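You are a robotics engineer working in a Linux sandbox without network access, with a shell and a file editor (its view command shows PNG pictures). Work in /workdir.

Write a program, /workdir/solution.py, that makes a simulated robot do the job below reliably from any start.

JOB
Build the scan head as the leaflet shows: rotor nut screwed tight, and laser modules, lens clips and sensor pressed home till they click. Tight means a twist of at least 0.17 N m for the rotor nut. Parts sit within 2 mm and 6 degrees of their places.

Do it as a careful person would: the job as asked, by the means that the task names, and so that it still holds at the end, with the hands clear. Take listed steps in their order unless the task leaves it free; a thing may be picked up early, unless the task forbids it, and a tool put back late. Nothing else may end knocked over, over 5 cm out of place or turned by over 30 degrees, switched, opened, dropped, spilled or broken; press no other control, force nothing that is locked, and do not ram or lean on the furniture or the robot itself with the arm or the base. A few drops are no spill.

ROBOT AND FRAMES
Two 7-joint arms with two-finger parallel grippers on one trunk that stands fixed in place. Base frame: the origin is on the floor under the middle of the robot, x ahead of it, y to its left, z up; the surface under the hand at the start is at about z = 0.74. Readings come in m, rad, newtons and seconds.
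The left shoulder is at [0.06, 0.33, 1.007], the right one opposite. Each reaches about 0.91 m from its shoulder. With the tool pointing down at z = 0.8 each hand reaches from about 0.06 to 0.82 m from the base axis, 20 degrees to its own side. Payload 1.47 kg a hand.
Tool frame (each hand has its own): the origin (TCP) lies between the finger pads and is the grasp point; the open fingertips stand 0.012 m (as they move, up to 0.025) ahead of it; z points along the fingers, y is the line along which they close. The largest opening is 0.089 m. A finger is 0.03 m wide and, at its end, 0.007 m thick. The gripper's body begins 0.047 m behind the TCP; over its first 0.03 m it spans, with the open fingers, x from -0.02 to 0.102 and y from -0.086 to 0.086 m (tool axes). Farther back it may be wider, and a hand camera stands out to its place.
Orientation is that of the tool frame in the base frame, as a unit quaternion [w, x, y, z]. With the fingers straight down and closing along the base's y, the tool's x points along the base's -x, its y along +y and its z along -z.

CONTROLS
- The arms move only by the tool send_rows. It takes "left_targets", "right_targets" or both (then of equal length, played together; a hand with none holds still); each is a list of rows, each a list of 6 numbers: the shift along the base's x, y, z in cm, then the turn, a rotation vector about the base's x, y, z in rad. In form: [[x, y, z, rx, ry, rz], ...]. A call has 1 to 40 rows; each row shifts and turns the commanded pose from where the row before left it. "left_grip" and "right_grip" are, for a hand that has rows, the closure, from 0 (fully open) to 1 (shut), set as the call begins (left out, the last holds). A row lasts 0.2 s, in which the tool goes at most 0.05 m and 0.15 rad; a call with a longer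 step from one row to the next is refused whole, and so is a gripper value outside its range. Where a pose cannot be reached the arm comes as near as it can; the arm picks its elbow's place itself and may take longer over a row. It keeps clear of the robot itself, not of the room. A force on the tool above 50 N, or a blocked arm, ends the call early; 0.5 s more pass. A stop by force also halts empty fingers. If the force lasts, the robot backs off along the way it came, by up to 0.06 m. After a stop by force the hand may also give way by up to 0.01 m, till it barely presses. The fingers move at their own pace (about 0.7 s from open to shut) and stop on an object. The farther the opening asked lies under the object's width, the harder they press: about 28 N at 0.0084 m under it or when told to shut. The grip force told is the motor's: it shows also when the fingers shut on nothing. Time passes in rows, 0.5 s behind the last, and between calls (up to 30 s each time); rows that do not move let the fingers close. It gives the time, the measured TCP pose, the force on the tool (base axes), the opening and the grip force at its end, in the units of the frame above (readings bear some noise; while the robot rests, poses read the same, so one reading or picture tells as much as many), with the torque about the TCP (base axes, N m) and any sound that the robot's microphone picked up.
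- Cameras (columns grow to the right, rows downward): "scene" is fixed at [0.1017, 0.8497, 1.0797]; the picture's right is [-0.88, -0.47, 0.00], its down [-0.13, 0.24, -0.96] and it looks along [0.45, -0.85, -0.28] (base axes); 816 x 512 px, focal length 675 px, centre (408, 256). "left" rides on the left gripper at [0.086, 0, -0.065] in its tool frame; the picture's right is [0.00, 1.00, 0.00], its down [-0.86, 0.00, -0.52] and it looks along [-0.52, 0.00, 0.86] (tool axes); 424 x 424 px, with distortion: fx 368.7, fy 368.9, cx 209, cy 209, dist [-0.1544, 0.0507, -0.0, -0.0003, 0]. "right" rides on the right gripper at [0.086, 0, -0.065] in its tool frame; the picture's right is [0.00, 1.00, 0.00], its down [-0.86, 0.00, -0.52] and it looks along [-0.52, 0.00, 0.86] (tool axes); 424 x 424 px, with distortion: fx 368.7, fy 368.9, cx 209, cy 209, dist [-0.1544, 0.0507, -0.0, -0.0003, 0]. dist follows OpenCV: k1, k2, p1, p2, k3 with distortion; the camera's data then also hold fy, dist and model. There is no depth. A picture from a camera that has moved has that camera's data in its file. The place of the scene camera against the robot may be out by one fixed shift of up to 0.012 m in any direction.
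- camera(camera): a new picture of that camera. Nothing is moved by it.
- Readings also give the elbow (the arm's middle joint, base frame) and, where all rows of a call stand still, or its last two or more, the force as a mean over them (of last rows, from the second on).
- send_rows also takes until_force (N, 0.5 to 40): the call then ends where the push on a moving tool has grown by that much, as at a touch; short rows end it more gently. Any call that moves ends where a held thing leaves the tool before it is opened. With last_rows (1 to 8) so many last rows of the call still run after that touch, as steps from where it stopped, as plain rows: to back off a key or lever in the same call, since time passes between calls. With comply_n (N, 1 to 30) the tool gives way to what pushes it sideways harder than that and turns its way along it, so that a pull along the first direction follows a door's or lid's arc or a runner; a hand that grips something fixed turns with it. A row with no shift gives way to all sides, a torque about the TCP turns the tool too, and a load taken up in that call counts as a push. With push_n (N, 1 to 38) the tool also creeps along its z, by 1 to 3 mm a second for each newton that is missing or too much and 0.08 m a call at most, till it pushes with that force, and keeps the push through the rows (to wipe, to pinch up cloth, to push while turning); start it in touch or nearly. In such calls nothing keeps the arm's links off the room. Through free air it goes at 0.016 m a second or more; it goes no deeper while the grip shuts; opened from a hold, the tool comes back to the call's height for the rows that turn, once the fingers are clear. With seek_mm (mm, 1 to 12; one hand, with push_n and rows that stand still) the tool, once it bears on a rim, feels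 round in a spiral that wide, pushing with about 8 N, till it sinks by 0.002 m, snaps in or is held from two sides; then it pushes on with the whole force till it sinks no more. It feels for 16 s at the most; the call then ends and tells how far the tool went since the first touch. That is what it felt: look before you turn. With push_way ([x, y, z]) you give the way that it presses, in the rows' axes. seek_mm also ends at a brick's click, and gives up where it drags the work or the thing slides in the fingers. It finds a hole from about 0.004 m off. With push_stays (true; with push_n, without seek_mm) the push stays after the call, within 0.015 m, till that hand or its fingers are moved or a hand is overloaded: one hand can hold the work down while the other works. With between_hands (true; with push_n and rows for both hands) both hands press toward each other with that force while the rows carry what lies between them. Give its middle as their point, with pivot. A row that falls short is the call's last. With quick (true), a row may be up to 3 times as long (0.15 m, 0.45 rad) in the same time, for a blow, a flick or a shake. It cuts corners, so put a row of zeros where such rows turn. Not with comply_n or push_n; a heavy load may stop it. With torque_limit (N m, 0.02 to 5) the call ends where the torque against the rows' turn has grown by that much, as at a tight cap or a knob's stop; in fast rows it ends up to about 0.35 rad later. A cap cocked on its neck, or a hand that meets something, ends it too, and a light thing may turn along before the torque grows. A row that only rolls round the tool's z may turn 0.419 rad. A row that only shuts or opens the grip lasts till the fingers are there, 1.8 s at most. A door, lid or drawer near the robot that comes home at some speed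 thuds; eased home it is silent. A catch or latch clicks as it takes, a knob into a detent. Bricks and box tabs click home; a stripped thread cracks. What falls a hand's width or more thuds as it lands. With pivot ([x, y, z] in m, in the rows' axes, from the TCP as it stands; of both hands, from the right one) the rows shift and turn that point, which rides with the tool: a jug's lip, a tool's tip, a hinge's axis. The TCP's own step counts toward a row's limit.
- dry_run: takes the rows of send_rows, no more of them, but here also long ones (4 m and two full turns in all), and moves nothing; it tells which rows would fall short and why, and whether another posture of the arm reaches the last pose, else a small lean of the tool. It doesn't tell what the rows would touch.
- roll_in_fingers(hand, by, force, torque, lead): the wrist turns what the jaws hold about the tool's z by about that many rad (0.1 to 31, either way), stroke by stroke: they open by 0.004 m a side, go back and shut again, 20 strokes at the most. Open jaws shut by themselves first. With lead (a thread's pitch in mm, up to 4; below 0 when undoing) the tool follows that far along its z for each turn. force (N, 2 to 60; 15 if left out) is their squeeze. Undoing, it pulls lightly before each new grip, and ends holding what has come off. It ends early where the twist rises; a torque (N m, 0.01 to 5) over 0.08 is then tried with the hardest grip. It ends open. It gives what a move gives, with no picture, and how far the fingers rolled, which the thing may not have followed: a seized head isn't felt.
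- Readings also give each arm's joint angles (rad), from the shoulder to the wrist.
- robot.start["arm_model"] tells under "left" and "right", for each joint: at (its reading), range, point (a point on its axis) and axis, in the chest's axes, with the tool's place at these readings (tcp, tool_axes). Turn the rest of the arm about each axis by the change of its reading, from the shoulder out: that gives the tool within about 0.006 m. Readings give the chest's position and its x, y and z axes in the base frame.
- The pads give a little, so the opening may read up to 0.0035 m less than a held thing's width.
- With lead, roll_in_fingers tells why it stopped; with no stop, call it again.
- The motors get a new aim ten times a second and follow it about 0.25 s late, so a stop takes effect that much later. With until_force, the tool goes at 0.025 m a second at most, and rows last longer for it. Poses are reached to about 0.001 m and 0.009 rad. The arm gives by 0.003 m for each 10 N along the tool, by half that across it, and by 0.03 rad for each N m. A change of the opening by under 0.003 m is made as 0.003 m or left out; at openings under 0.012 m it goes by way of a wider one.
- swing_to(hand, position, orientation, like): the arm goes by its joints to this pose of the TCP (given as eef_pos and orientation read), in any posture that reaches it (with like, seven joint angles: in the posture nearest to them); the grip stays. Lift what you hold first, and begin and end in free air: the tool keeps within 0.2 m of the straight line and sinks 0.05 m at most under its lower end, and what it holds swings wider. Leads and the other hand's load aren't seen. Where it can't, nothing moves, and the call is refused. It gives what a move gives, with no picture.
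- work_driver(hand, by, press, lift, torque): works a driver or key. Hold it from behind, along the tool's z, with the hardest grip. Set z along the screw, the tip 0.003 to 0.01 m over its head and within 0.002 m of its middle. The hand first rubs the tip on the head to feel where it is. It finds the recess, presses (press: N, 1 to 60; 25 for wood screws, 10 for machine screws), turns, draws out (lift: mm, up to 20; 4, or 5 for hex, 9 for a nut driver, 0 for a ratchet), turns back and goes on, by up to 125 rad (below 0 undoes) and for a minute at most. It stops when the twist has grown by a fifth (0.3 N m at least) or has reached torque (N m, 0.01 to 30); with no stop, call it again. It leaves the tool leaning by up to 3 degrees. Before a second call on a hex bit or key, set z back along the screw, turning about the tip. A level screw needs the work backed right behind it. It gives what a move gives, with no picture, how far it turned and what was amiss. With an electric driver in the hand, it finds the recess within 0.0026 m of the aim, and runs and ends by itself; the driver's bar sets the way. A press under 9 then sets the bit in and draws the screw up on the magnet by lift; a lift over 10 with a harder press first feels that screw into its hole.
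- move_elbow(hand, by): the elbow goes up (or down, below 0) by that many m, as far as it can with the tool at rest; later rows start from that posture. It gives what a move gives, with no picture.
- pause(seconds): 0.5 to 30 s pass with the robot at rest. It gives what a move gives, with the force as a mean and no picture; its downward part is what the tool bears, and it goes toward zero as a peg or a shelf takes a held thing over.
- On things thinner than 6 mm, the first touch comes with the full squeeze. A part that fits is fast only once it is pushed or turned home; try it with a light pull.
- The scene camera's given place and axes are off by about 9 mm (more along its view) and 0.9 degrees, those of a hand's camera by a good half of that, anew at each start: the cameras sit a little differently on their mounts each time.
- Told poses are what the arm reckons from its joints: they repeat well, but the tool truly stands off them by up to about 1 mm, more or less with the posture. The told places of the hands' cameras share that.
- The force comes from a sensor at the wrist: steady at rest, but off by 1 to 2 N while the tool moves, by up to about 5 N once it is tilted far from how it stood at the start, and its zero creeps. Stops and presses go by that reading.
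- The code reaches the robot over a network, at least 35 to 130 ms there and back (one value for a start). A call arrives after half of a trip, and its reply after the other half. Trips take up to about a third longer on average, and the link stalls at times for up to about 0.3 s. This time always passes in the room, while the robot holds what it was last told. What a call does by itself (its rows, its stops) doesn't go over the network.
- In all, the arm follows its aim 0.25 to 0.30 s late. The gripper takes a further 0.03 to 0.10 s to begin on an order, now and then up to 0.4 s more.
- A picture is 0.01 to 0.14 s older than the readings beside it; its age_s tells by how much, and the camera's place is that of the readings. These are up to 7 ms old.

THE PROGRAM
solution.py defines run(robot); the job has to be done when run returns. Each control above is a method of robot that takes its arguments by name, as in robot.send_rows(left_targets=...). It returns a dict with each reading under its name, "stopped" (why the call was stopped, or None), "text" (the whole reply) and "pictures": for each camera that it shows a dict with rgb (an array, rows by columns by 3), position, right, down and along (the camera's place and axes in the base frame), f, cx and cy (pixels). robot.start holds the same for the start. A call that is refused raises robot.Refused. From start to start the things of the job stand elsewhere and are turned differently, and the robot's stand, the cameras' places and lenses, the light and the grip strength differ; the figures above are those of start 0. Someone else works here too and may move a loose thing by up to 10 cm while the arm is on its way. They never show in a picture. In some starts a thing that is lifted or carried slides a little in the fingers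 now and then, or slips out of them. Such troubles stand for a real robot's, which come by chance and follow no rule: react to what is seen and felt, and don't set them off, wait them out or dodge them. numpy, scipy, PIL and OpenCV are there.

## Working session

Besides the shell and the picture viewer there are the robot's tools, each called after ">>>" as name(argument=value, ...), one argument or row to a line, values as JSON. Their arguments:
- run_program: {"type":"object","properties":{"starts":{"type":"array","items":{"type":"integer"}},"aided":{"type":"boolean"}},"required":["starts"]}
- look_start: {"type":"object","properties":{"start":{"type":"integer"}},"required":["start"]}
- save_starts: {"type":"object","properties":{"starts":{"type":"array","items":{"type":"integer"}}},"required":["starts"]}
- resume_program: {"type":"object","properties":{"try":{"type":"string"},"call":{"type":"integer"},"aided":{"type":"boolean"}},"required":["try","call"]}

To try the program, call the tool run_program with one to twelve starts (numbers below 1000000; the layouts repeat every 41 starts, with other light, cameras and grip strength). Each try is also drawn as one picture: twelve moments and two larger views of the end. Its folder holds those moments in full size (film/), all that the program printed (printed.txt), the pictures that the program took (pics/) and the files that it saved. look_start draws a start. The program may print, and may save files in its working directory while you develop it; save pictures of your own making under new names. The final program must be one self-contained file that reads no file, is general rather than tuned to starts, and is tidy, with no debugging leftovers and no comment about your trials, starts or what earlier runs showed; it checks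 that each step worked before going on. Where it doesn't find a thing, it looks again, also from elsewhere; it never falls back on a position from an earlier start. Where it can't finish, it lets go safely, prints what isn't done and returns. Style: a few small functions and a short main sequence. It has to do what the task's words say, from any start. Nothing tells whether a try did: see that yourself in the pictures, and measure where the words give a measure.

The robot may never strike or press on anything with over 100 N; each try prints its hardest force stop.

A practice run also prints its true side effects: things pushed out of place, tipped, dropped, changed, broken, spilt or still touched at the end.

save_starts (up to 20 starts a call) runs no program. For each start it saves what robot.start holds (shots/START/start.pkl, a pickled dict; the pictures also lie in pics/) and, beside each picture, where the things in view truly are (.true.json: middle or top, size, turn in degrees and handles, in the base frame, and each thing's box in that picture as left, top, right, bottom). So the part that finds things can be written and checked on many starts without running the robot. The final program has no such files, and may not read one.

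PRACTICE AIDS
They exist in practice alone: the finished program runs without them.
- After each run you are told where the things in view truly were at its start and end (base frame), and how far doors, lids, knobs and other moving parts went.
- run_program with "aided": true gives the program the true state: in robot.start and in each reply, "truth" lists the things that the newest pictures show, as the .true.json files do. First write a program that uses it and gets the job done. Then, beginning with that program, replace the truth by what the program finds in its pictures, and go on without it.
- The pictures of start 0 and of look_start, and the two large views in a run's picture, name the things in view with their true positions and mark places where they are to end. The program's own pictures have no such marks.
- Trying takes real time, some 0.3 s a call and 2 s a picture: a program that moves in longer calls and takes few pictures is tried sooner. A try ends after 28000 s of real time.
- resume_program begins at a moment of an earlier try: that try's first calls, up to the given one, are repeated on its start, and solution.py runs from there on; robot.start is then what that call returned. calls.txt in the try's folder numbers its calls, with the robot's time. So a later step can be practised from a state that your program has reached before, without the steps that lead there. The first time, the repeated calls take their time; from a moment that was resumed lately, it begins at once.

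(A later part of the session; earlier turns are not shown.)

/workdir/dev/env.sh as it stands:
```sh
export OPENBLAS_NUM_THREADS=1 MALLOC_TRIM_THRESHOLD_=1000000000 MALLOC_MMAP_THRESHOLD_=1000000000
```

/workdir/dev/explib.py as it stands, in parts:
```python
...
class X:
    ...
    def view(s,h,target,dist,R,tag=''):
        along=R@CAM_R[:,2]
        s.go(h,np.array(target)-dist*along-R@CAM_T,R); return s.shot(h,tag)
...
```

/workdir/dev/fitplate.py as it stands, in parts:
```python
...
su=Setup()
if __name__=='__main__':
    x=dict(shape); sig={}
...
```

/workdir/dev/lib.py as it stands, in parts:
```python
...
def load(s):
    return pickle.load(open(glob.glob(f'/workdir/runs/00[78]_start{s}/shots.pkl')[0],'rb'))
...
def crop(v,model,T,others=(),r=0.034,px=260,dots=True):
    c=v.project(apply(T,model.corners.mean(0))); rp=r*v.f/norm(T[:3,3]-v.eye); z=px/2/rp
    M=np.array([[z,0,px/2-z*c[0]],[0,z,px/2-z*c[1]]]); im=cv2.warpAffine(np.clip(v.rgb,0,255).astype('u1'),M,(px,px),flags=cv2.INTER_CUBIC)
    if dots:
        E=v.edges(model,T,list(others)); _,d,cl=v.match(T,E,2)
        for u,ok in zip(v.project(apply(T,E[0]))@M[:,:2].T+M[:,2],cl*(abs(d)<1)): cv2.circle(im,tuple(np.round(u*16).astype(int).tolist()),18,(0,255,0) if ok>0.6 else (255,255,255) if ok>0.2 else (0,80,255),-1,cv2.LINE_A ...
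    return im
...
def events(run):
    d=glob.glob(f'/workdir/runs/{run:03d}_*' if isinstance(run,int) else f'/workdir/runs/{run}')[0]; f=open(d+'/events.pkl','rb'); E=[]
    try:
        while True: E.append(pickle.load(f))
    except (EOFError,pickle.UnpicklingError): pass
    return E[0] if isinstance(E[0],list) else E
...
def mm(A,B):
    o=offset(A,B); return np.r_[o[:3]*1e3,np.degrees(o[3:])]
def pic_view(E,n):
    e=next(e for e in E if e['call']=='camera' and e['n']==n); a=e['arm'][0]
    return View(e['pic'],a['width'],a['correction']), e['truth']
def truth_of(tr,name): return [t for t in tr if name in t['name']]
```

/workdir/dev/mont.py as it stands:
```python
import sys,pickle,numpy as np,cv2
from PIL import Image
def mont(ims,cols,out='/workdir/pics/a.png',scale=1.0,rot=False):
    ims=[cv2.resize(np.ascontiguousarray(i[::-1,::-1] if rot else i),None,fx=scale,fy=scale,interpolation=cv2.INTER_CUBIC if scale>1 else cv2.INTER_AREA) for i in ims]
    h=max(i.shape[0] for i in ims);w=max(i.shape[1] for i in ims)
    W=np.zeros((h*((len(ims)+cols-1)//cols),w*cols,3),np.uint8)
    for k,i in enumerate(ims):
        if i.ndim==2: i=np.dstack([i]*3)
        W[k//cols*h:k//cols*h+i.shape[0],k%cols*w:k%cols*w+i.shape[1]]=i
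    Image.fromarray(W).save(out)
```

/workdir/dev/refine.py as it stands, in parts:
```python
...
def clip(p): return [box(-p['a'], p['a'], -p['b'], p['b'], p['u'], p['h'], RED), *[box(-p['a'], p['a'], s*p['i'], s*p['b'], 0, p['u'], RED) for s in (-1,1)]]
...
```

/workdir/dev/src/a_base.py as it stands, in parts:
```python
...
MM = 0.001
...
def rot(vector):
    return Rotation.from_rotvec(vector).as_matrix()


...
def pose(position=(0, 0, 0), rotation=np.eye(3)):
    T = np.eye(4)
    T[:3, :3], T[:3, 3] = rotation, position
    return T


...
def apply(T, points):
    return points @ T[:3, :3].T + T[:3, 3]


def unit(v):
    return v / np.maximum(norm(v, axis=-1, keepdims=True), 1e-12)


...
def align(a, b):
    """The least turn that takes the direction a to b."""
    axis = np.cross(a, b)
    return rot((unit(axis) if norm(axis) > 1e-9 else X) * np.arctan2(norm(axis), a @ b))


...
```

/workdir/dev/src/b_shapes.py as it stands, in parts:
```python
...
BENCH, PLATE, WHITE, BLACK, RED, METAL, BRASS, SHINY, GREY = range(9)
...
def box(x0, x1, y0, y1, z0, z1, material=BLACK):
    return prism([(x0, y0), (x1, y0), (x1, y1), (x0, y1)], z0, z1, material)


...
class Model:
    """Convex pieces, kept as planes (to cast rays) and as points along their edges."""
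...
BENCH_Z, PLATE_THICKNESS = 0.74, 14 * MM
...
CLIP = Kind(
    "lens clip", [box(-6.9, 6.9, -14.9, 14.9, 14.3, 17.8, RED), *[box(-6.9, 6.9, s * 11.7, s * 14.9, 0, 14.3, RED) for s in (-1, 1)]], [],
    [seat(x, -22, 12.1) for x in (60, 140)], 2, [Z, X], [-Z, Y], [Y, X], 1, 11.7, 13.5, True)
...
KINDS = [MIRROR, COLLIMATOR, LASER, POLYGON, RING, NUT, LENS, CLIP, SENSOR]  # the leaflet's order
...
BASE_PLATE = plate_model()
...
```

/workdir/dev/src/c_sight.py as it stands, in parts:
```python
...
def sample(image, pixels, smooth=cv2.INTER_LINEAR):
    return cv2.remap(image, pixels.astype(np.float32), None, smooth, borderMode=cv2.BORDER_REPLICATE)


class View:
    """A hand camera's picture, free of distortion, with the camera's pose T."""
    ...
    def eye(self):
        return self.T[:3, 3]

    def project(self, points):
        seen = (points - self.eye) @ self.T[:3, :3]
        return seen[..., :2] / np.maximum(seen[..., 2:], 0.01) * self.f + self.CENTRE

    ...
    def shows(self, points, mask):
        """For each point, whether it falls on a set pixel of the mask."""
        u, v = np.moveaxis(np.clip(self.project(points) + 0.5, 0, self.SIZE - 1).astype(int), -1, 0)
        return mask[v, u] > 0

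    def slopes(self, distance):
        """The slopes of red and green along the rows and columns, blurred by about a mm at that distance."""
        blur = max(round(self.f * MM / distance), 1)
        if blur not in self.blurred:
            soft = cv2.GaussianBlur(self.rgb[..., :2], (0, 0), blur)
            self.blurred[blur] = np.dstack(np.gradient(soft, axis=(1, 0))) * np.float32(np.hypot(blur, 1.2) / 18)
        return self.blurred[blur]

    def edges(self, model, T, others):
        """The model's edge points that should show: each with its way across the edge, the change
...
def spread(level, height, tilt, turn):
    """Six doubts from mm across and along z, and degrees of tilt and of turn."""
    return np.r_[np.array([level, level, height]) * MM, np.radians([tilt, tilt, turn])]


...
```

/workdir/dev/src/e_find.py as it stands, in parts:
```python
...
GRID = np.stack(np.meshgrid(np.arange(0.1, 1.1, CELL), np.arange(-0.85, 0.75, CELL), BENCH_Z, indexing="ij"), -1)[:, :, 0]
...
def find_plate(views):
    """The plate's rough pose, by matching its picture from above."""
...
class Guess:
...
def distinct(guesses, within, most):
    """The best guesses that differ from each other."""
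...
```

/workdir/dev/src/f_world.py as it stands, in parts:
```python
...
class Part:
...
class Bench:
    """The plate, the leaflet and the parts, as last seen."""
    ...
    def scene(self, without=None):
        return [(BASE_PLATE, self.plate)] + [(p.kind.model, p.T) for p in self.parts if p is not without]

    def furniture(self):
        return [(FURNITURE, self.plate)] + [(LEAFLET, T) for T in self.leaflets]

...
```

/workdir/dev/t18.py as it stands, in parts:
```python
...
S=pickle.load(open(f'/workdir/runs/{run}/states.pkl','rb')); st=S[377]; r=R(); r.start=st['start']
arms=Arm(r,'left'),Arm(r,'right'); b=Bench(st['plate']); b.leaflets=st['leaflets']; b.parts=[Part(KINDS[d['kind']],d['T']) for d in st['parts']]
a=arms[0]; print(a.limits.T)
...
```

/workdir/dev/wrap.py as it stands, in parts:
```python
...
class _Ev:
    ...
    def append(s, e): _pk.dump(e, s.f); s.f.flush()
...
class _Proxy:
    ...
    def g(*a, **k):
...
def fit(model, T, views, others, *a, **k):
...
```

```bash
cd /workdir/dev; . ./env.sh; grep -h 'REFUSED' ../runs/02[012]_*/log.txt | sed -e "s/swing_to REFUSED//; s/'orientation.*} from/ from/; s/'hand': //; s/'position': //; s/array//; s/it found no way there; nothing moved/noway/; s/  */ /g" | cut -c1-200; grep -c 'swing_to' ../runs/02[012]_*/calls.txt
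```

```text
 #644 noway {'left', [0.363, -0.281, 0.815], 'like': [1.419, 1.047, 0.0, 1.184, -1.193, 1.344, 2.199], from [([ 0.66, 0.52, -0.01, 1.56, -0.8 , 1.35, 1.93])]
 #645 noway {'left', [0.363, -0.281, 0.855], 'like': [1.422, 0.968, 0.0, 1.214, -1.182, 1.364, 2.153], from [([ 0.66, 0.52, -0.01, 1.56, -0.8 , 1.35, 1.93])]
 #646 noway {'left', [0.363, -0.281, 0.915], 'like': [1.426, 0.869, 0.0, 1.225, -1.165, 1.401, 2.072], from [([ 0.66, 0.52, -0.01, 1.56, -0.8 , 1.35, 1.93])]
 #301 noway {'right', [0.377, 0.124, 0.877], 'like': [1.344, 0.624, 0.0, 1.718, -1.083, 1.442, 2.368], from [([ 1.1 , 0.71, -0.01, 1.44, -0.33, 1.42, 1.71])]
 #303 noway {'right', [0.377, 0.124, 0.857], 'like': [1.342, 0.663, 0.0, 1.713, -1.089, 1.425, 2.398], from [([ 1.11, 0.65, -0.01, 1.39, -0.33, 1.51, 1.68])]
 #305 noway {'right', [0.377, 0.124, 0.917], 'like': [1.349, 0.553, 0.0, 1.716, -1.073, 1.479, 2.305], from [([ 1.11, 0.61, -0.01, 1.29, -0.33, 1.65, 1.64])]
 #182 noway {'right', [0.39, 0.218, 0.995], 'like': [1.34, 0.461, 0.0, 1.67, -1.267, 1.217, 2.039], from [([ 0.55, 0.13, 0.06, 1.87, -0.85, 1.28, 1.82])]
 #183 noway {'right', [0.39, 0.218, 0.855], 'like': [1.33, 0.695, 0.0, 1.684, -1.371, 1.147, 2.296], from [([ 0.55, 0.13, 0.06, 1.87, -0.85, 1.28, 1.82])]
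 #184 noway {'right', [0.39, 0.218, 0.915], 'like': [1.334, 0.582, 0.0, 1.698, -1.327, 1.172, 2.191], from [([ 0.55, 0.13, 0.06, 1.87, -0.85, 1.28, 1.82])]
 #174 noway {'right', [0.395, 0.227, 0.861], 'like': [1.299, 0.645, 0.0, 1.747, -1.481, 1.041, 2.296], from [([ 1.16, 0.6 , 0.01, 1.73, -0.98, 0.79, 0.04])]
 #176 noway {'right', [0.395, 0.227, 0.881], 'like': [1.3, 0.605, 0.0, 1.755, -1.462, 1.045, 2.259], from [([ 1.15, 0.5 , 0.04, 1.72, -0.91, 0.87, -0.06])]
 #178 noway {'right', [0.395, 0.227, 0.941], 'like': [1.303, 0.497, 0.0, 1.759, -1.401, 1.061, 2.14], from [([ 1.13, 0.42, 0.07, 1.68, -0.84, 0.96, -0.17])]
 #84 noway {'left', [0.737, 0.192, 0.822], 'like': [0.208, 0.708, 0.0, 1.568, -0.082, 0.547, 0.003], from [([ 0.18, 0.94, -0.05, 1.17, 0.46, 0.74, 2.15])]
 #86 noway {'left', [0.736, 0.188, 0.862], 'like': [0.213, 0.641, 0.0, 1.557, -0.049, 0.619, -0.024], from [([ 0.18, 0.88, -0.07, 1.15, 0.45, 0.81, 2.18])]
 #88 noway {'left', [0.735, 0.183, 0.924], 'like': [0.217, 0.564, 0.0, 1.501, -0.018, 0.746, -0.048], from [([ 0.18, 0.82, -0.08, 1.09, 0.42, 0.94, 2.23])]
../runs/020_start1/calls.txt:204
../runs/020_start2/calls.txt:148
../runs/021_start3/calls.txt:118
../runs/021_start4/calls.txt:97
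../runs/021_start5/calls.txt:157
../runs/021_start6/calls.txt:209
../runs/021_start7/calls.txt:212
../runs/021_start8/calls.txt:236
../runs/022_start10/calls.txt:169
../runs/022_start11/calls.txt:185
../runs/022_start12/calls.txt:141
../runs/022_start13/calls.txt:187
../runs/022_start14/calls.txt:137
../runs/022_start9/calls.txt:185
```

```bash
cd /workdir/dev; . ./env.sh; cat t17.py | head -40; python - <<'E'
from lib import *
D=pickle.load(open('drops.pkl','rb'))
print(D[0].keys(), D[0]['pics'][0].keys()); print(D[0]['pics'][0]['truth'][0])
mx=0
for run in glob.glob('/workdir/runs/02[012]_*'):
    for e in events(run.split('/')[-1]):
        if e['call']=='swing_to': 
            j=e['args']['like'][0]
            if j>1.1: print(round(j,2),end=' ')
E
```

```text
from lib import *
D=[]
for s in range(9,15):
    E=events(f'022_start{s}')
    for d in E:
        if d['call']=='drop':
            P=[e for e in E if e['call']=='camera' and d['n0']<e['n']<=d['n']]
            D.append(dict(d,start=s,pics=P))
pickle.dump(D,open('drops.pkl','wb'))
ims=[]
for i,d in enumerate(D):
    e=d['pics'][0]; im=cv2.resize(e['pic']['rgb'],(212,212),interpolation=cv2.INTER_AREA).copy()
    cv2.putText(im,f"{i} {d['kind'][:9]}",(3,205),0,.5,(255,255,255),1); ims.append(im)
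mont(ims,6); print(len(D))
dict_keys(['n', 'call', 'kind', 'n0', 'lost', 'state', 'start', 'pics']) dict_keys(['n', 'call', 'side', 'pic', 'truth', 'arm'])
{'name': 'collimator lens', 'centre': [0.54, 0.015, 0.77], 'size': [0.024, 0.012, 0.032], 'yaw': 90.0, 'tilt': 0, 'foot_top_z': [0.754, 0.786]}
1.21 1.11 1.19 1.21 1.17 1.15 1.29 1.21 1.17 1.14 1.31 1.17 1.15 1.14 1.2 1.11 1.12 1.15 
```

```bash
cd /workdir/dev; . ./env.sh; cat > t19.py <<'E'
from lib import *
D=pickle.load(open('drops.pkl','rb'))
def setup(d):
    st=d['state']; b=Bench(st['plate']); b.leaflets=st['leaflets']; b.parts=[Part(KINDS[p['kind']],p['T'],p['place']) for p in st['parts']]; b.lost=d['lost']
    V=[View(e['pic'],e['arm'][0]['width'],e['arm'][0]['correction']) for e in d['pics']]
    return b,V
def truth(d,b):
    nm={'sensor':'sensor','lens clip':'clip'}.get(d['kind'],d['kind']); c=[]
    for e in d['pics']:
        for t in e['truth'] or []:
            if nm in t['name'] and not any(p.kind.name==d['kind'] and norm(p.middle-t['centre'])<0.006 for p in b.parts): c.append(t)
    return min(c,key=lambda t:norm(d['lost']-t['centre'])) if c else None
if __name__=='__main__':
    ims=[]
    for i,d in enumerate(D):
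        b,V=setup(d); t=truth(d,b)
        print(i,d['kind'],len(V),t and ((np.array(t['centre'])-d['lost'])[:2]*1e3,t['centre'][2],t['tilt'],apply(inv(b.plate),np.array(t['centre']))*1e3))
        if t and i in (0,1,2,3,4,6,7,9,10,13,14,16,17,18,19,21,22,23,24):
            for v in V[:2]:
                im=crop(v,KIND[d['kind']].model,pose(np.array(t['centre'])-KIND[d['kind']].middle),r=0.045,px=190,dots=False); cv2.putText(im,str(i),(3,15),0,.5,(255,255,255),1); ims.append(im)
    mont(ims,8)
E
python t19.py
```

```text
0 collimator lens 4 (array([-59.36,   4.88]), 0.766, 90, array([ 41.48, -84.51,  12.4 ]))
1 laser module 4 (array([-18.37, -53.16]), 0.767, 88, array([-60.39, -34.26,  13.43]))
2 polygon mirror 4 (array([14.18, 18.83]), 0.767, 16, array([87.74, 20.38, 13.26]))
3 long scan lens 4 (array([-38.88, -51.09]), 0.774, 11, array([ 93.6 , -39.62,  20.32]))
4 sensor 4 None
5 rotor nut 4 (array([53.13, -4.31]), 0.748, 0, array([ 74.04, 151.4 ,  -5.86]))
6 beam mirror 4 (array([-10.  , -15.61]), 0.76, 90, array([-15.19,  15.04,   6.19]))
7 polygon mirror 4 (array([ 0.51, 34.27]), 0.768, 21, array([86.83, 31.9 , 14.17]))
8 lens clip 4 None
9 sensor 4 None
10 collimator lens 4 (array([-4.  , 35.19]), 0.777, 0, array([-8.9 , -8.32, 23.66]))
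11 laser module 4 (array([-43.29,  33.55]), 0.75, 90, array([-100.49, -156.59,   -3.27]))
12 clamp ring 4 (array([77.72,  3.64]), 0.744, 0, array([103.69, 144.96,  -9.42]))
13 long scan lens 4 (array([ 31.61, -31.55]), 0.766, 90, array([105.11, -10.02,  12.68]))
14 sensor 4 None
15 rotor nut 4 (array([130.18,  18.34]), 0.752, 90, array([ 95.49, 218.94,  -1.47]))
16 beam mirror 4 (array([ 34.51, -13.82]), 0.76, 90, array([35.61, 75.28,  6.97]))
17 laser module 4 (array([12.23,  3.67]), 0.771, 90, array([ 28.79, -33.74,  17.93]))
18 polygon mirror 4 (array([11.11, 27.34]), 0.76, 0, array([ 67.57, 100.33,   7.  ]))
19 long scan lens 4 (array([9.48, 5.56]), 0.779, 17, array([104.8 , -42.61,  25.97]))
20 sensor 4 None
21 collimator lens 4 (array([-49.71,  51.96]), 0.77, 109, array([ 14.19, -58.23,  16.36]))
22 laser module 4 (array([-18.54,   5.26]), 0.769, 180, array([ 75.24, -75.04,  15.34]))
23 polygon mirror 4 (array([23.91, 40.25]), 0.76, 0, array([54.77, 75.89,  6.28]))
24 long scan lens 4 (array([-23.13, -61.85]), 0.767, 0, array([66.96, 16.93, 13.3 ]))
25 sensor 4 None
26 beam mirror 4 (array([171.03, -21.16]), 0.746, 90, array([ 73.33, 219.94,  -7.79]))
```

View /workdir/pics/a.png

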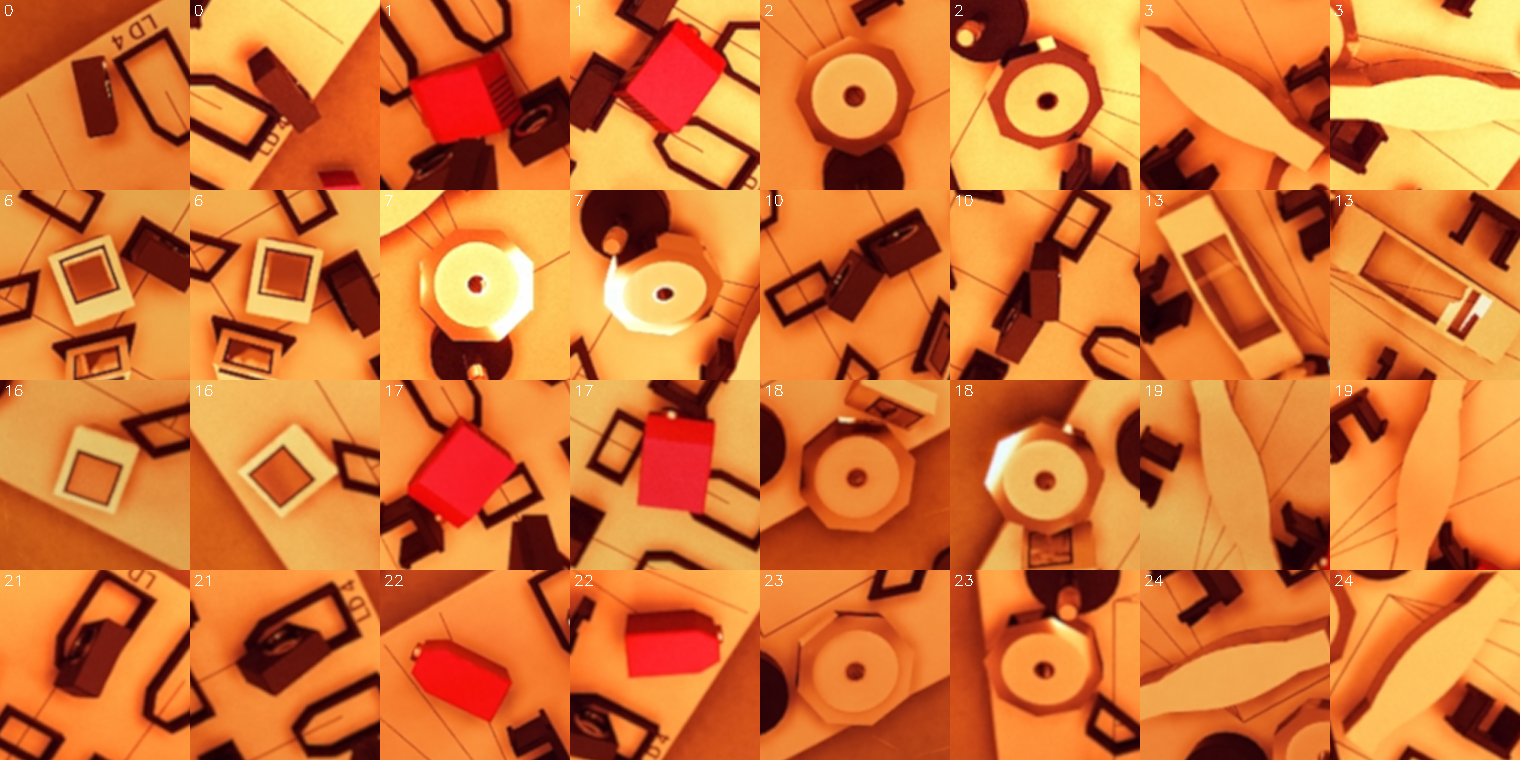

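```bash
cd /workdir/dev; . ./env.sh; cp -r src src_022; cat t7.py; cat > t20.py <<'E'
from t19 import *
SLAB=Model([box(-164.2, 164.2, -104.2, 104.2, -14, 0, PLATE)],1)
def unexplained(view, scene):
    known=np.zeros_like(view.open)
    for model,T in scene:
        u,v=np.clip(view.project(apply(T,model.points))+.5,0,view.SIZE-1).astype(int).T; known[v,u]=1
    return cv2.erode(view.open*(1-known),np.ones((9,9),np.uint8))
def oddities(views,scene,level=0.765):
    G=GRID+Z*(level-BENCH_Z); tot=0; n=0
    for v in views:
        free=unexplained(v,scene)
        e=np.clip(norm(v.slopes(0.25),axis=2)-0.5,0,0.7)*free
        seen=v.shows(G,v.open)
        tot=tot+np.sqrt(cv2.GaussianBlur(sample(e,v.project(G))*seen,(0,0),3.5)); n=n+seen
    return tot/np.maximum(n,2),G
if __name__=='__main__':
  ims=[]
  for i,d in enumerate(D):
    b,V=setup(d); t=truth(d,b)
    m,G=oddities(V,b.scene()+b.furniture())
    c=np.unravel_index(norm(G-b.lost,axis=2).argmin(),m.shape)
    im=cv2.cvtColor(np.clip(m*500,0,255).astype('u1'),cv2.COLOR_GRAY2RGB)
    if t:
        k=np.unravel_index(norm(G-t['centre'],axis=2).argmin(),m.shape); cv2.circle(im,(int(k[1]),int(k[0])),1,(255,0,0),-1)
    im=cv2.resize(cv2.getRectSubPix(im,(110,110),(float(c[1]),float(c[0]))),(220,220)); cv2.putText(im,str(i)+d['kind'][:8],(3,15),0,.5,(255,255,0),1); ims.append(im)
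  mont(ims,7)
E
python t20.py
```

```text
exec(open('lib.py').read())
cal=pickle.load(open('cal.pkl','rb'))
for s in map(int,sys.argv[1:]):
    _,S=load(s); truth={}
    for p in S:
        for t in p['truth']: truth[(t['name'].replace('beam sensor','sensor'),*np.round(t['centre'],2))]=t
    V=[View(p,p['width'],cal[s,p['hand']][0]) for p in S if p['tag']=='survey']; B=Bench(cal[s,'left'][1]); t0=time.time()
    B.leaflets=[find_leaflet([V[i] for i in (1,2,5,6)],B.plate)]
    for v in V: B.notice(v)
    tr=[(k[0],t) for k,t in truth.items() if k[0] in [K.name for K in KINDS]]
    miss=[(n,np.round(apply(inv(B.plate),np.array(t['centre']))[:2],2).tolist()) for n,t in tr if not any(p.kind.name==n and norm(p.middle[:2]-t['centre'][:2])<0.008 for p in B.parts)]
    print(s,[len(B.loose(k)) for k in KINDS],'miss',miss,'minev',round(min(p.evidence for p in B.parts)),round(time.time()-t0),flush=True)
    pickle.dump((B.plate,B.leaflets,[(KINDS.index(p.kind),p.T) for p in B.parts]),open(f'/workdir/dev/bench{s}.pkl','wb'))
```

View /workdir/pics/a.png

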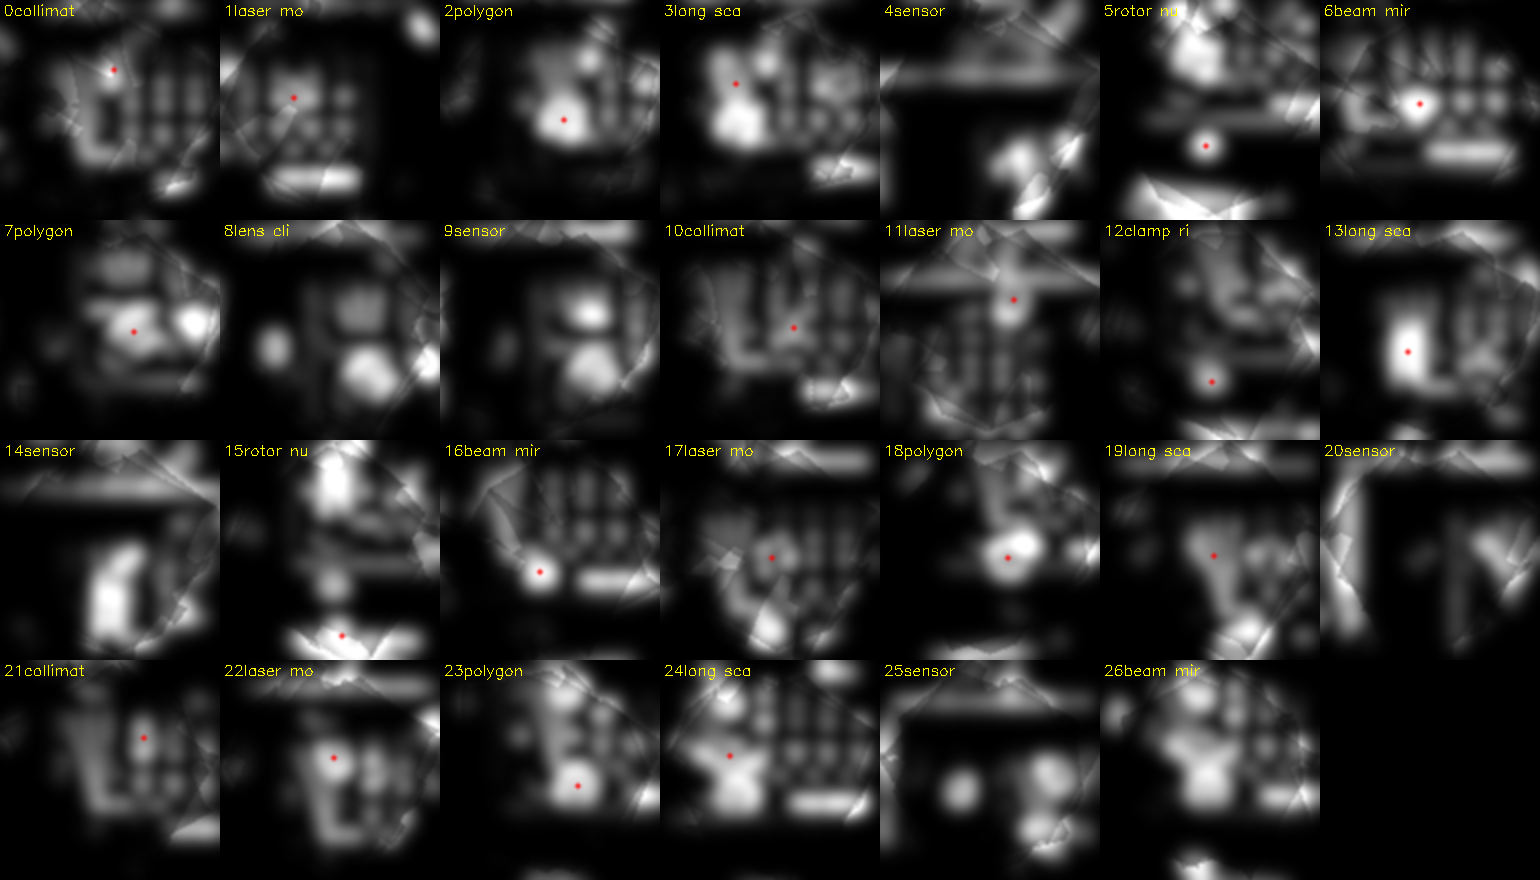

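```bash
cd /workdir/dev; . ./env.sh; cat > t20.py <<'E'
from t19 import *
SLAB=Model([box(-164.2, 164.2, -104.2, 104.2, -14, 0, PLATE)],1)
def unexplained(view, scene):
    known=np.zeros_like(view.open)
    for model,T in scene:
        u,v=np.clip(view.project(apply(T,model.points))+.5,0,view.SIZE-1).astype(int).T; known[v,u]=1
    return cv2.erode(view.open*(1-known),np.ones((5,5),np.uint8))
STEP=2.5*MM; N=36
def rough(views,kind,spot,bench,leans=[(0,0,0)]):
    span=np.arange(-N,N+1)*STEP; flat=np.stack(np.meshgrid(span,span,0),-1).reshape(-1,3)
    levels=np.arange(-0.018,0.027,0.004); shifts=flat+levels[:,None,None]*Z
    poses=[]
    for up in kind.rests+kind.falls:
        for deg in np.arange(0,360/kind.folds if up[2] else 360,np.degrees(0.0045/kind.radius)):
            for l in leans:
                R=rot(np.array(l))@rot(Z*np.radians(deg))@align(up,Z); poses.append(pose(spot-R@kind.middle,R))
    pre=[]
    for v in views:
        ray=spot+shifts-v.eye; on=v.eye+ray*((spot-v.eye)[2]/ray[...,2:])-spot
        pre.append((v,unexplained(v,bench.scene()).astype(np.float32),on[...,:2]/STEP+N))
    out=[]
    for T in poses:
        tot=0
        for v,free,look in pre:
            points,across,hue,shiny=v.edges(kind.coarse,T,[(SLAB,bench.plate)])
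            if len(points)<3: continue
            a=np.float32((apply(T,points)-v.eye)@v.T[:3,:3]); b=np.float32(flat@v.T[:3,:3])
            z=np.float32(v.f)/(a[:,None,2]+b[:,2]); px=np.dstack([(a[:,None,k]+b[:,k])*z+np.float32(v.CENTRE) for k in (0,1)])
            ways=unit(across@T[:3,:3].T@v.T[:3,:2])[:,:,None]*hue[:,None,:2]
            rises=(sample(v.slopes(0.33),px)@ways.reshape(-1,4,1).astype(np.float32))[...,0]
            sc=((np.clip(np.where(shiny,abs(rises),rises),-0.5,1)-np.float32(.3))*sample(free,px)).sum(0)
            tot=tot+sample(sc.reshape(2*N+1,-1),look)
        if np.ndim(tot): out.append(Guess(kind,pose(shifts.reshape(-1,3)[tot.argmax()])@T,tot.max()))
    return out
def refine(g,views,bench):
    f=fit(g.kind.model,g.T,views,bench.scene(),spread(5,5,12,12),(8,6,4,3,2,2,2)); return Guess(g.kind,f.T,f.evidence),f
if __name__=='__main__':
  ims=[]
  for i in map(int,sys.argv[1:]):
    d=D[i]; b,V=setup(d); t=truth(d,b); kind=KIND[d['kind']]; t0=time.time()
    G=distinct(rough(V,kind,np.r_[b.lost[:2],0.768],b),6*MM,12); t1=time.time()
    R=[refine(g,V,b) for g in G]; o=np.argsort([-r[0].evidence for r in R])
    err=lambda g:round(norm(apply(g.T,kind.middle)-t['centre'])*1e3) if t else -1
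    print(i,d['kind'][:6],f'{t1-t0:.0f}+{time.time()-t1:.0f}s rough',[(round(g.evidence),err(g)) for g in G[:4]],'fit',[(int(k),round(float(R[k][0].evidence),1),round(float(R[k][1].share),2),err(R[k][0])) for k in o[:3]],flush=True)
    for v in V[:2]:
        im=crop(v,kind.model,R[o[0]][0].T,b.scene(),r=0.045,px=190); cv2.putText(im,str(i),(3,15),0,.5,(255,255,255),1); ims.append(im)
  pickle.dump(ims,open(f'/tmp/ims{sys.argv[1]}.pkl','wb'))
E
(python t20.py 0 1 2 3 4 5 6 7 8 9 10 11 12 13 > /tmp/a.txt 2>&1 & python t20.py 14 15 16 17 18 19 21 22 23 24 25 26 > /tmp/b.txt 2>&1; wait); cat /tmp/a.txt /tmp/b.txt
```

```text
0 collim 5+1s rough [(52, 4), (37, 4), (36, 5), (34, 6)] fit [(9, 6.9, 0.8, 1), (1, 6.8, 0.79, 1), (4, 5.8, 0.77, 1)]
1 laser  16+1s rough [(38, 10), (37, 1), (36, 1), (32, 6)] fit [(2, 9.3, 0.82, 1), (1, 5.1, 0.64, 1), (0, 3.7, 0.57, 5)]
2 polygo 1+0s rough [(165, 2), (164, 2), (158, 2)] fit [(1, 16.6, 0.93, 0), (0, 16.6, 0.93, 0), (2, 16.5, 0.93, 0)]
3 long s 8+2s rough [(47, 4), (17, 5), (17, 18), (17, 12)] fit [(0, 11.2, 0.88, 1), (8, 11.2, 0.88, 1), (1, 11.2, 0.88, 1)]
4 sensor 7+1s rough [(27, -1), (27, -1), (24, -1), (23, -1)] fit [(11, 5.1, 0.7, -1), (0, 5.1, 0.7, -1), (1, 3.8, 0.8, -1)]
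5 rotor  1+1s rough [(55, 2), (6, 112), (4, 134), (4, 112)] fit [(0, 9.6, 1.0, 2), (4, -2.0, 0.28, 102), (2, -2.3, 0.26, 130)]
6 beam m 9+1s rough [(19, 7), (15, 19), (15, 18), (14, 32)] fit [(8, 12.2, 0.9, 1), (0, 11.1, 0.9, 6), (2, 2.6, 0.58, 19)]
7 polygo 1+0s rough [(93, 2), (91, 2)] fit [(1, 13.1, 0.81, 0), (0, 13.1, 0.81, 0)]
8 lens c 6+1s rough [(10, -1), (8, -1), (7, -1), (7, -1)] fit [(1, 2.4, 0.56, -1), (10, 0.7, 0.45, -1), (6, 0.5, 0.48, -1)]
9 sensor 9+1s rough [(29, -1), (28, -1), (23, -1), (16, -1)] fit [(0, 8.4, 0.87, -1), (2, 4.6, 0.63, -1), (3, 4.4, 0.91, -1)]
10 collim 7+1s rough [(31, 20), (30, 13), (29, 28), (26, 27)] fit [(6, 5.2, 0.77, 1), (4, 5.2, 0.77, 1), (9, 2.6, 0.58, 3)]
11 laser  18+1s rough [(30, 3), (28, 2), (23, 2), (22, 3)] fit [(3, 9.1, 0.81, 2), (0, 8.0, 0.77, 2), (5, 7.9, 0.8, 4)]
12 clamp  1+1s rough [(20, 9), (18, 8), (17, 6), (14, 9)] fit [(2, 5.7, 0.79, 2), (5, 1.7, 0.53, 2), (7, 1.2, 0.59, 168)]
13 long s 7+1s rough [(61, 1), (16, 37), (16, 35), (12, 42)] fit [(0, 9.3, 0.8, 2), (5, 2.6, 0.56, 48), (2, 2.0, 0.54, 33)]
14 sensor 9+1s rough [(32, -1), (20, -1), (15, -1), (11, -1)] fit [(0, 9.5, 0.97, -1), (1, 9.5, 0.97, -1), (8, 5.2, 0.77, -1)]
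15 rotor  2+2s rough [(19, 221), (14, 196), (7, 177), (6, 143)] fit [(2, 1.6, 0.55, 176), (4, 1.0, 0.54, 150), (5, 0.9, 0.61, 142)]
16 beam m 10+1s rough [(7, 16), (6, 5), (5, 16), (5, 100)] fit [(7, 13.3, 0.96, 2), (1, 11.7, 0.91, 5), (3, 2.5, 0.56, 99)]
17 laser  17+2s rough [(65, 3), (59, 6), (56, 7), (52, 5)] fit [(4, 10.6, 0.88, 1), (9, 10.5, 0.87, 1), (0, 10.5, 0.87, 1)]
18 polygo 1+0s rough [(173, 2), (154, 2)] fit [(0, 14.8, 0.89, 1), (1, 7.7, 0.65, 1)]
19 long s 8+1s rough [(11, 11), (5, 23), (2, 23), (-1, 30)] fit [(0, 8.6, 0.83, 1), (9, 8.3, 0.83, 1), (1, 6.0, 0.71, 2)]
21 collim 5+1s rough [(41, 4), (39, 4), (34, 6), (30, 4)] fit [(6, 6.5, 0.83, 1), (1, 6.3, 0.76, 1), (0, 6.1, 0.8, 1)]
22 laser  18+1s rough [(85, 1), (57, 7), (46, 5), (40, 5)] fit [(11, 11.4, 0.93, 1), (0, 11.4, 0.93, 1), (7, 11.3, 0.93, 1)]
23 polygo 1+0s rough [(180, 4), (174, 4)] fit [(1, 16.3, 0.93, 2), (0, 16.2, 0.93, 2)]
24 long s 8+2s rough [(105, 1), (29, 3), (26, 13), (23, 11)] fit [(0, 10.7, 0.98, 1), (4, 10.4, 0.97, 1), (1, -0.4, 0.39, 1)]
25 sensor 8+1s rough [(27, -1), (21, -1), (19, -1), (17, -1)] fit [(8, 6.2, 0.77, -1), (0, 5.9, 0.75, -1), (6, 5.8, 0.75, -1)]
26 beam m 8+1s rough [(11, 175), (10, 173), (9, 252), (9, 269)] fit [(8, 2.8, 0.62, 251), (4, 0.0, 0.4, 157), (9, -0.1, 0.39, 206)]
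```

```bash
cd /workdir/dev; . ./env.sh; python - <<'E'
from lib import *
ims=pickle.load(open('/tmp/ims0.pkl','rb'))+pickle.load(open('/tmp/ims14.pkl','rb')); mont(ims,8)
E
```

```text
(no output)
```

View /workdir/pics/a.png

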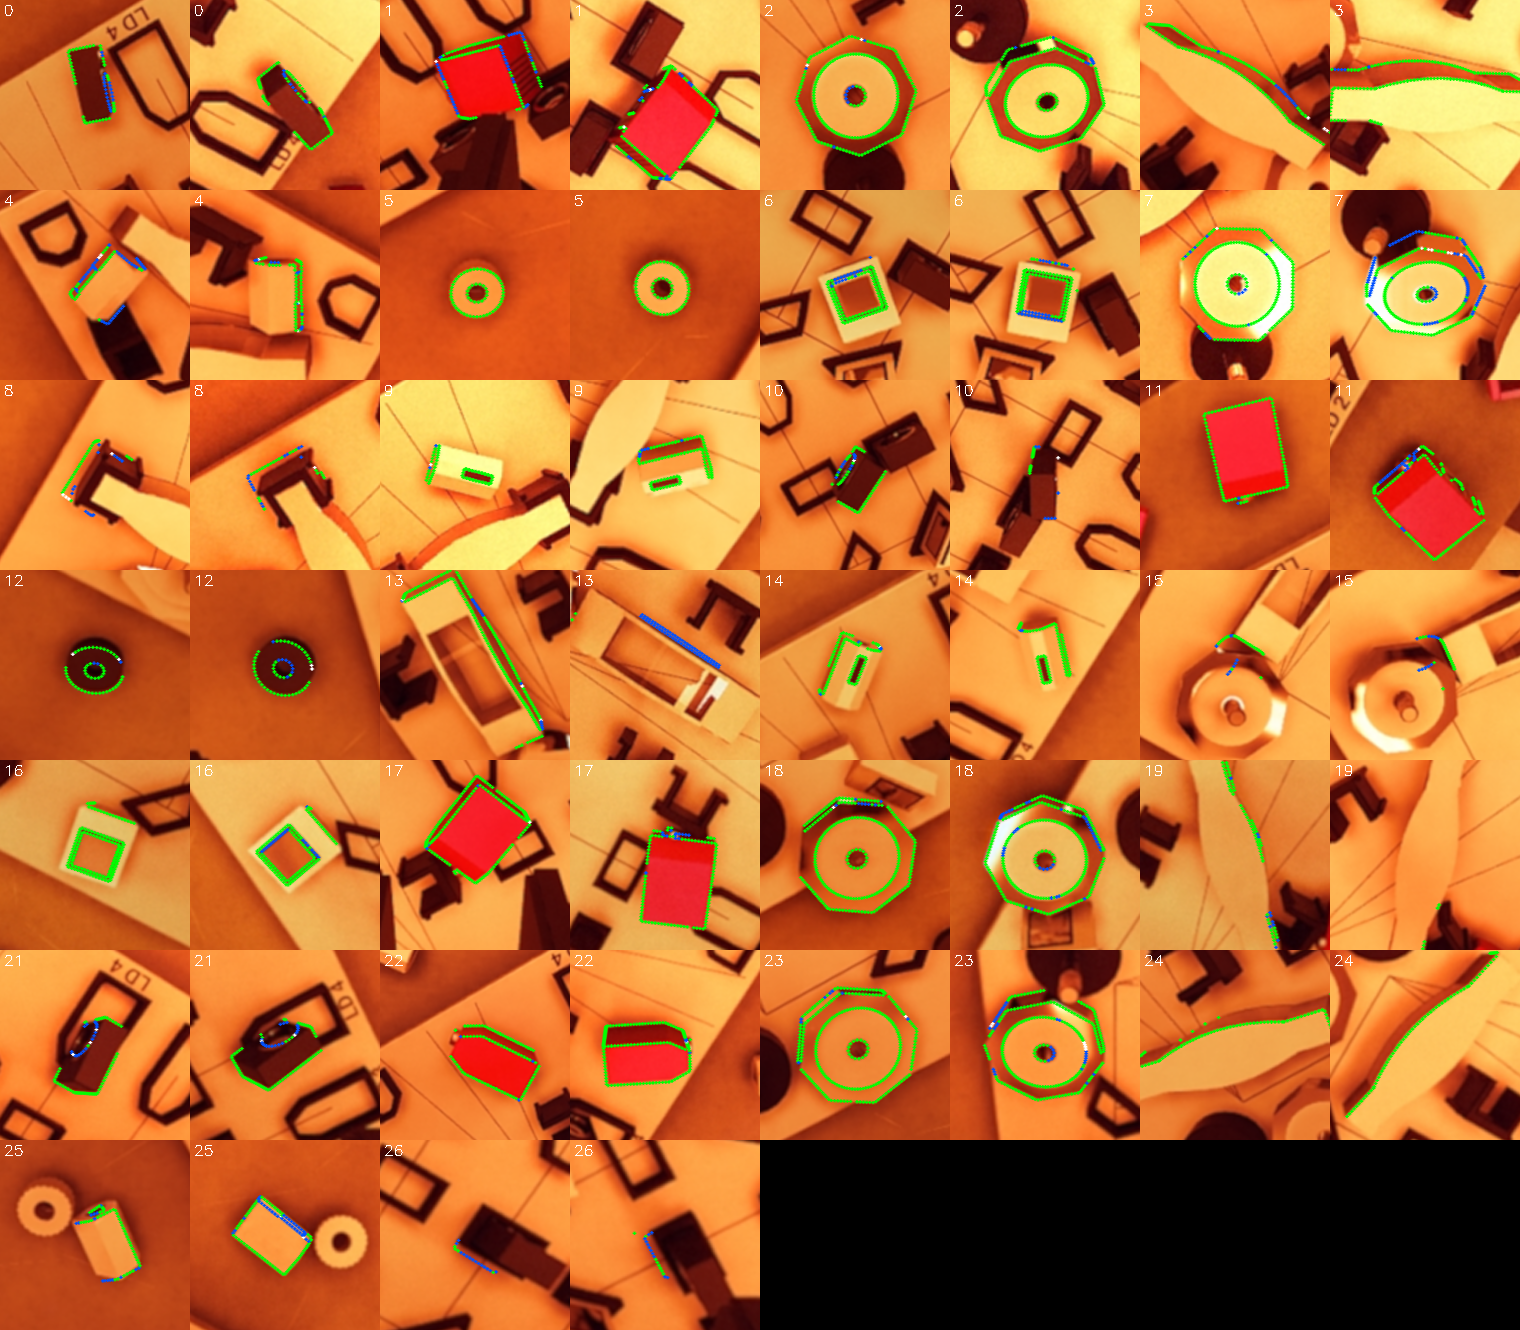

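```bash
cd /workdir/dev; . ./env.sh
cat > t21.py <<'E'
from lib import *
import collections
S=collections.defaultdict(list); P=collections.defaultdict(list)
for run in sorted(glob.glob('/workdir/runs/02[012]_*')):
    for e in events(run.split('/')[-1]):
        if e['call']=='fit' and e['caller']=='put_in':
            k=KIND[e['model']]; d=mm(e['T'],e['T0']); S[k.name].append([e['share'],norm(d[:2]),d[2],norm(d[3:5]),abs(d[5])])
for k,v in S.items(): v=np.array(v); print(k,len(v),'min',v.min(0),'max',v.max(0))
D=pickle.load(open('drops.pkl','rb'))
for i,d in enumerate(D):
    for t in d['pics'][-1]['truth'] or []:
        for p in d['state']['parts']:
            k=KINDS[p['kind']]
            if p['place'] is not None and k.name==t['name'] and 0.0022<norm(apply(p['T'],k.middle)-t['centre'])<0.02: print(i,t['name'],(apply(p['T'],k.middle)-t['centre'])*1e3,t['tilt'])
out=[]
for s in range(40):
    st=pickle.load(open(f'/workdir/shots/{s}/start.pkl','rb'))
    V=[View(st['pictures'][h],0.0888,np.eye(4)) for h in ('left','right')]; pl=find_plate(V)
    F=[fit(BASE_PLATE,pl,[v],[],spread(10,10,1,1),(20,12,7,4,2,2)) for v in V]
    out.append(max(f.evidence for f in F))
    if s<3: print(st['left_eef_pos'],st['right_eef_pos'],[(f.share,f.expected) for f in F])
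print(np.round(out))
E
python t21.py; grep -h -A3 '> screw' ../runs/02[01]_*/log.txt | cut -c1-330 | head -12
```

```text
beam mirror 50 min [ 0.78  0.01 -0.36  0.09  0.01] max [1.   0.71 1.28 1.01 1.04]
collimator lens 50 min [0.76 0.04 0.46 0.49 0.02] max [1.   2.4  2.   2.46 0.77]
laser module 31 min [ 0.79  0.05 -0.24  0.05  0.01] max [0.93 1.53 1.3  4.94 0.65]
polygon mirror 6 min [0.63 0.19 0.33 0.22 0.07] max [0.91 2.29 1.7  0.43 0.87]
clamp ring 4 min [ 0.71  0.13 -0.21  0.14  0.12] max [0.76 0.64 0.56 0.66 0.33]
rotor nut 4 min [ 0.44  0.06 -0.39  0.19  0.02] max [0.7  2.05 2.5  2.4  0.55]
long scan lens 5 min [ 0.94  0.09 -0.8   0.37  0.02] max [0.98 0.73 0.03 0.81 0.43]
lens clip 6 min [ 0.8   0.06 -1.14  0.2   0.12] max [ 1.    1.04 -0.22  1.34  0.89]
sensor 3 min [ 0.91  0.1  -0.67  0.21  0.45] max [0.94 0.18 0.05 0.66 0.57]
1 collimator lens [-1.81 -0.33 -1.42] 10
2 collimator lens [-1.81 -0.33 -1.42] 9
6 beam mirror [-1.08 -2.15 -1.16] 10
10 beam mirror [ 0.67 -2.04 -0.59] 0
11 beam mirror [ 0.67 -2.04 -0.59] 0
12 beam mirror [ 0.67 -2.04 -0.59] 0
13 beam mirror [ 0.67 -2.04 -0.59] 0
14 beam mirror [ 0.67 -2.04 -0.59] 0
15 beam mirror [ 0.67 -2.04 -0.59] 0
21 laser module [ 0.08 -1.78 -1.45] 3
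22 laser module [ 0.08 -1.78 -1.45] 3
23 laser module [ 0.08 -1.78 -1.45] 3
24 laser module [ 0.08 -1.78 -1.45] 3
25 laser module [ 0.08 -1.78 -1.45] 3
26 laser module [ 0.08 -1.78 -1.45] 3
[0.5006, 0.3976, 1.0669] [0.3868, -0.0621, 1.0668] [(np.float64(1.0), 170), (np.float64(0.9366585165343196), 1341)]
[0.3891, 0.0419, 1.0741] [0.4045, -0.3492, 1.0456] [(np.float64(0.9956212370005474), 1827), (np.float64(0.9782197839109399), 1017)]
[0.4051, 0.2233, 1.0889] [0.4814, -0.1153, 1.026] [(np.float64(1.0), 1472), (np.float64(0.9796527750026103), 1799)]
[20. 25. 25. 24. 23. 24. 26. 17. 23. 20. 21. 17. 23. 25. 23. 21. 26. 24. 25. 25. 25. 19. 27. 25. 25. 24. 24. 24. 24. 23. 28. 22. 21. 23. 26. 21. 25. 22. 27. 21.]
   > screw ['right'] n=545 real=745 cpu=328
    #546 roll r 0 {'by': 22, 'force': 25, 'torque': 0.26, 'lead': 1.0} t=1153 p=[ 611.6 -225.2  820.5] F=[0.  0.4 0.4] M=[-0.07  0.01 -0.01] w=35.2  fingers rolled: 16.232 | strokes: 6
    #547 roll r 0 {'by': 22, 'force': 25, 'torque': 0.26, 'lead': 1.0} t=1213 p=[ 612.4 -225.7  819.1] F=[0.  0.2 0.5] M=[-0.04  0.02 -0.01] w=35.7  fingers rolled: 15.708 | strokes: 6
    #548 roll r 0 {'by': 22, 'force': 25, 'torque': 0.26, 'lead': 1.0} t=1247 p=[ 611.9 -225.2  817.5] F=[-0.2  0.3  0.6] M=[-0.07 -0.01 -0.02] w=35.7 STOP the twist at the wrist rose to the torque asked for fingers rolled: 5.393 | strokes: 4
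--
   > screw ['right'] n=401 real=763 cpu=165
    #402 roll r 0 {'by': 22, 'force': 25, 'torque': 0.24, 'lead': 1.0} t=879 p=[ 611.2 -125.1  819.5] F=[0.5 0.7 0.8] M=[-0.1   0.08  0.01] w=35.3  fingers rolled: 19.548 | strokes: 7
    #403 roll r 0 {'by': 22, 'force': 25, 'torque': 0.24, 'lead': 1.0} t=956 p=[ 610.7 -125.7  816.6] F=[0.4 0.6 1.2] M=[-0.09  0.06  0.01] w=35.7 STOP the twist at the wrist rose to the torque asked for fingers rolled: 17.977 | strokes: 8
   #404 send r 1 {'right_grip': 0.62} t=957 p=[ 610.7 -125.7  816.6] F=[0.3 0.5 1.2] M=[-0.09  0.05  0.01] w=32.3  
--
   > screw ['right'] n=437 real=960 cpu=233
    #438 roll r 0 {'by': 22, 'force': 25, 'torque': 0.24, 'lead': 1.0} t=1046 p=[ 561.7 -276.1  819.1] F=[0.8 0.  0.1] M=[-0.02  0.11  0.01] w=35.4  fingers rolled: 15.708 | strokes: 6
```

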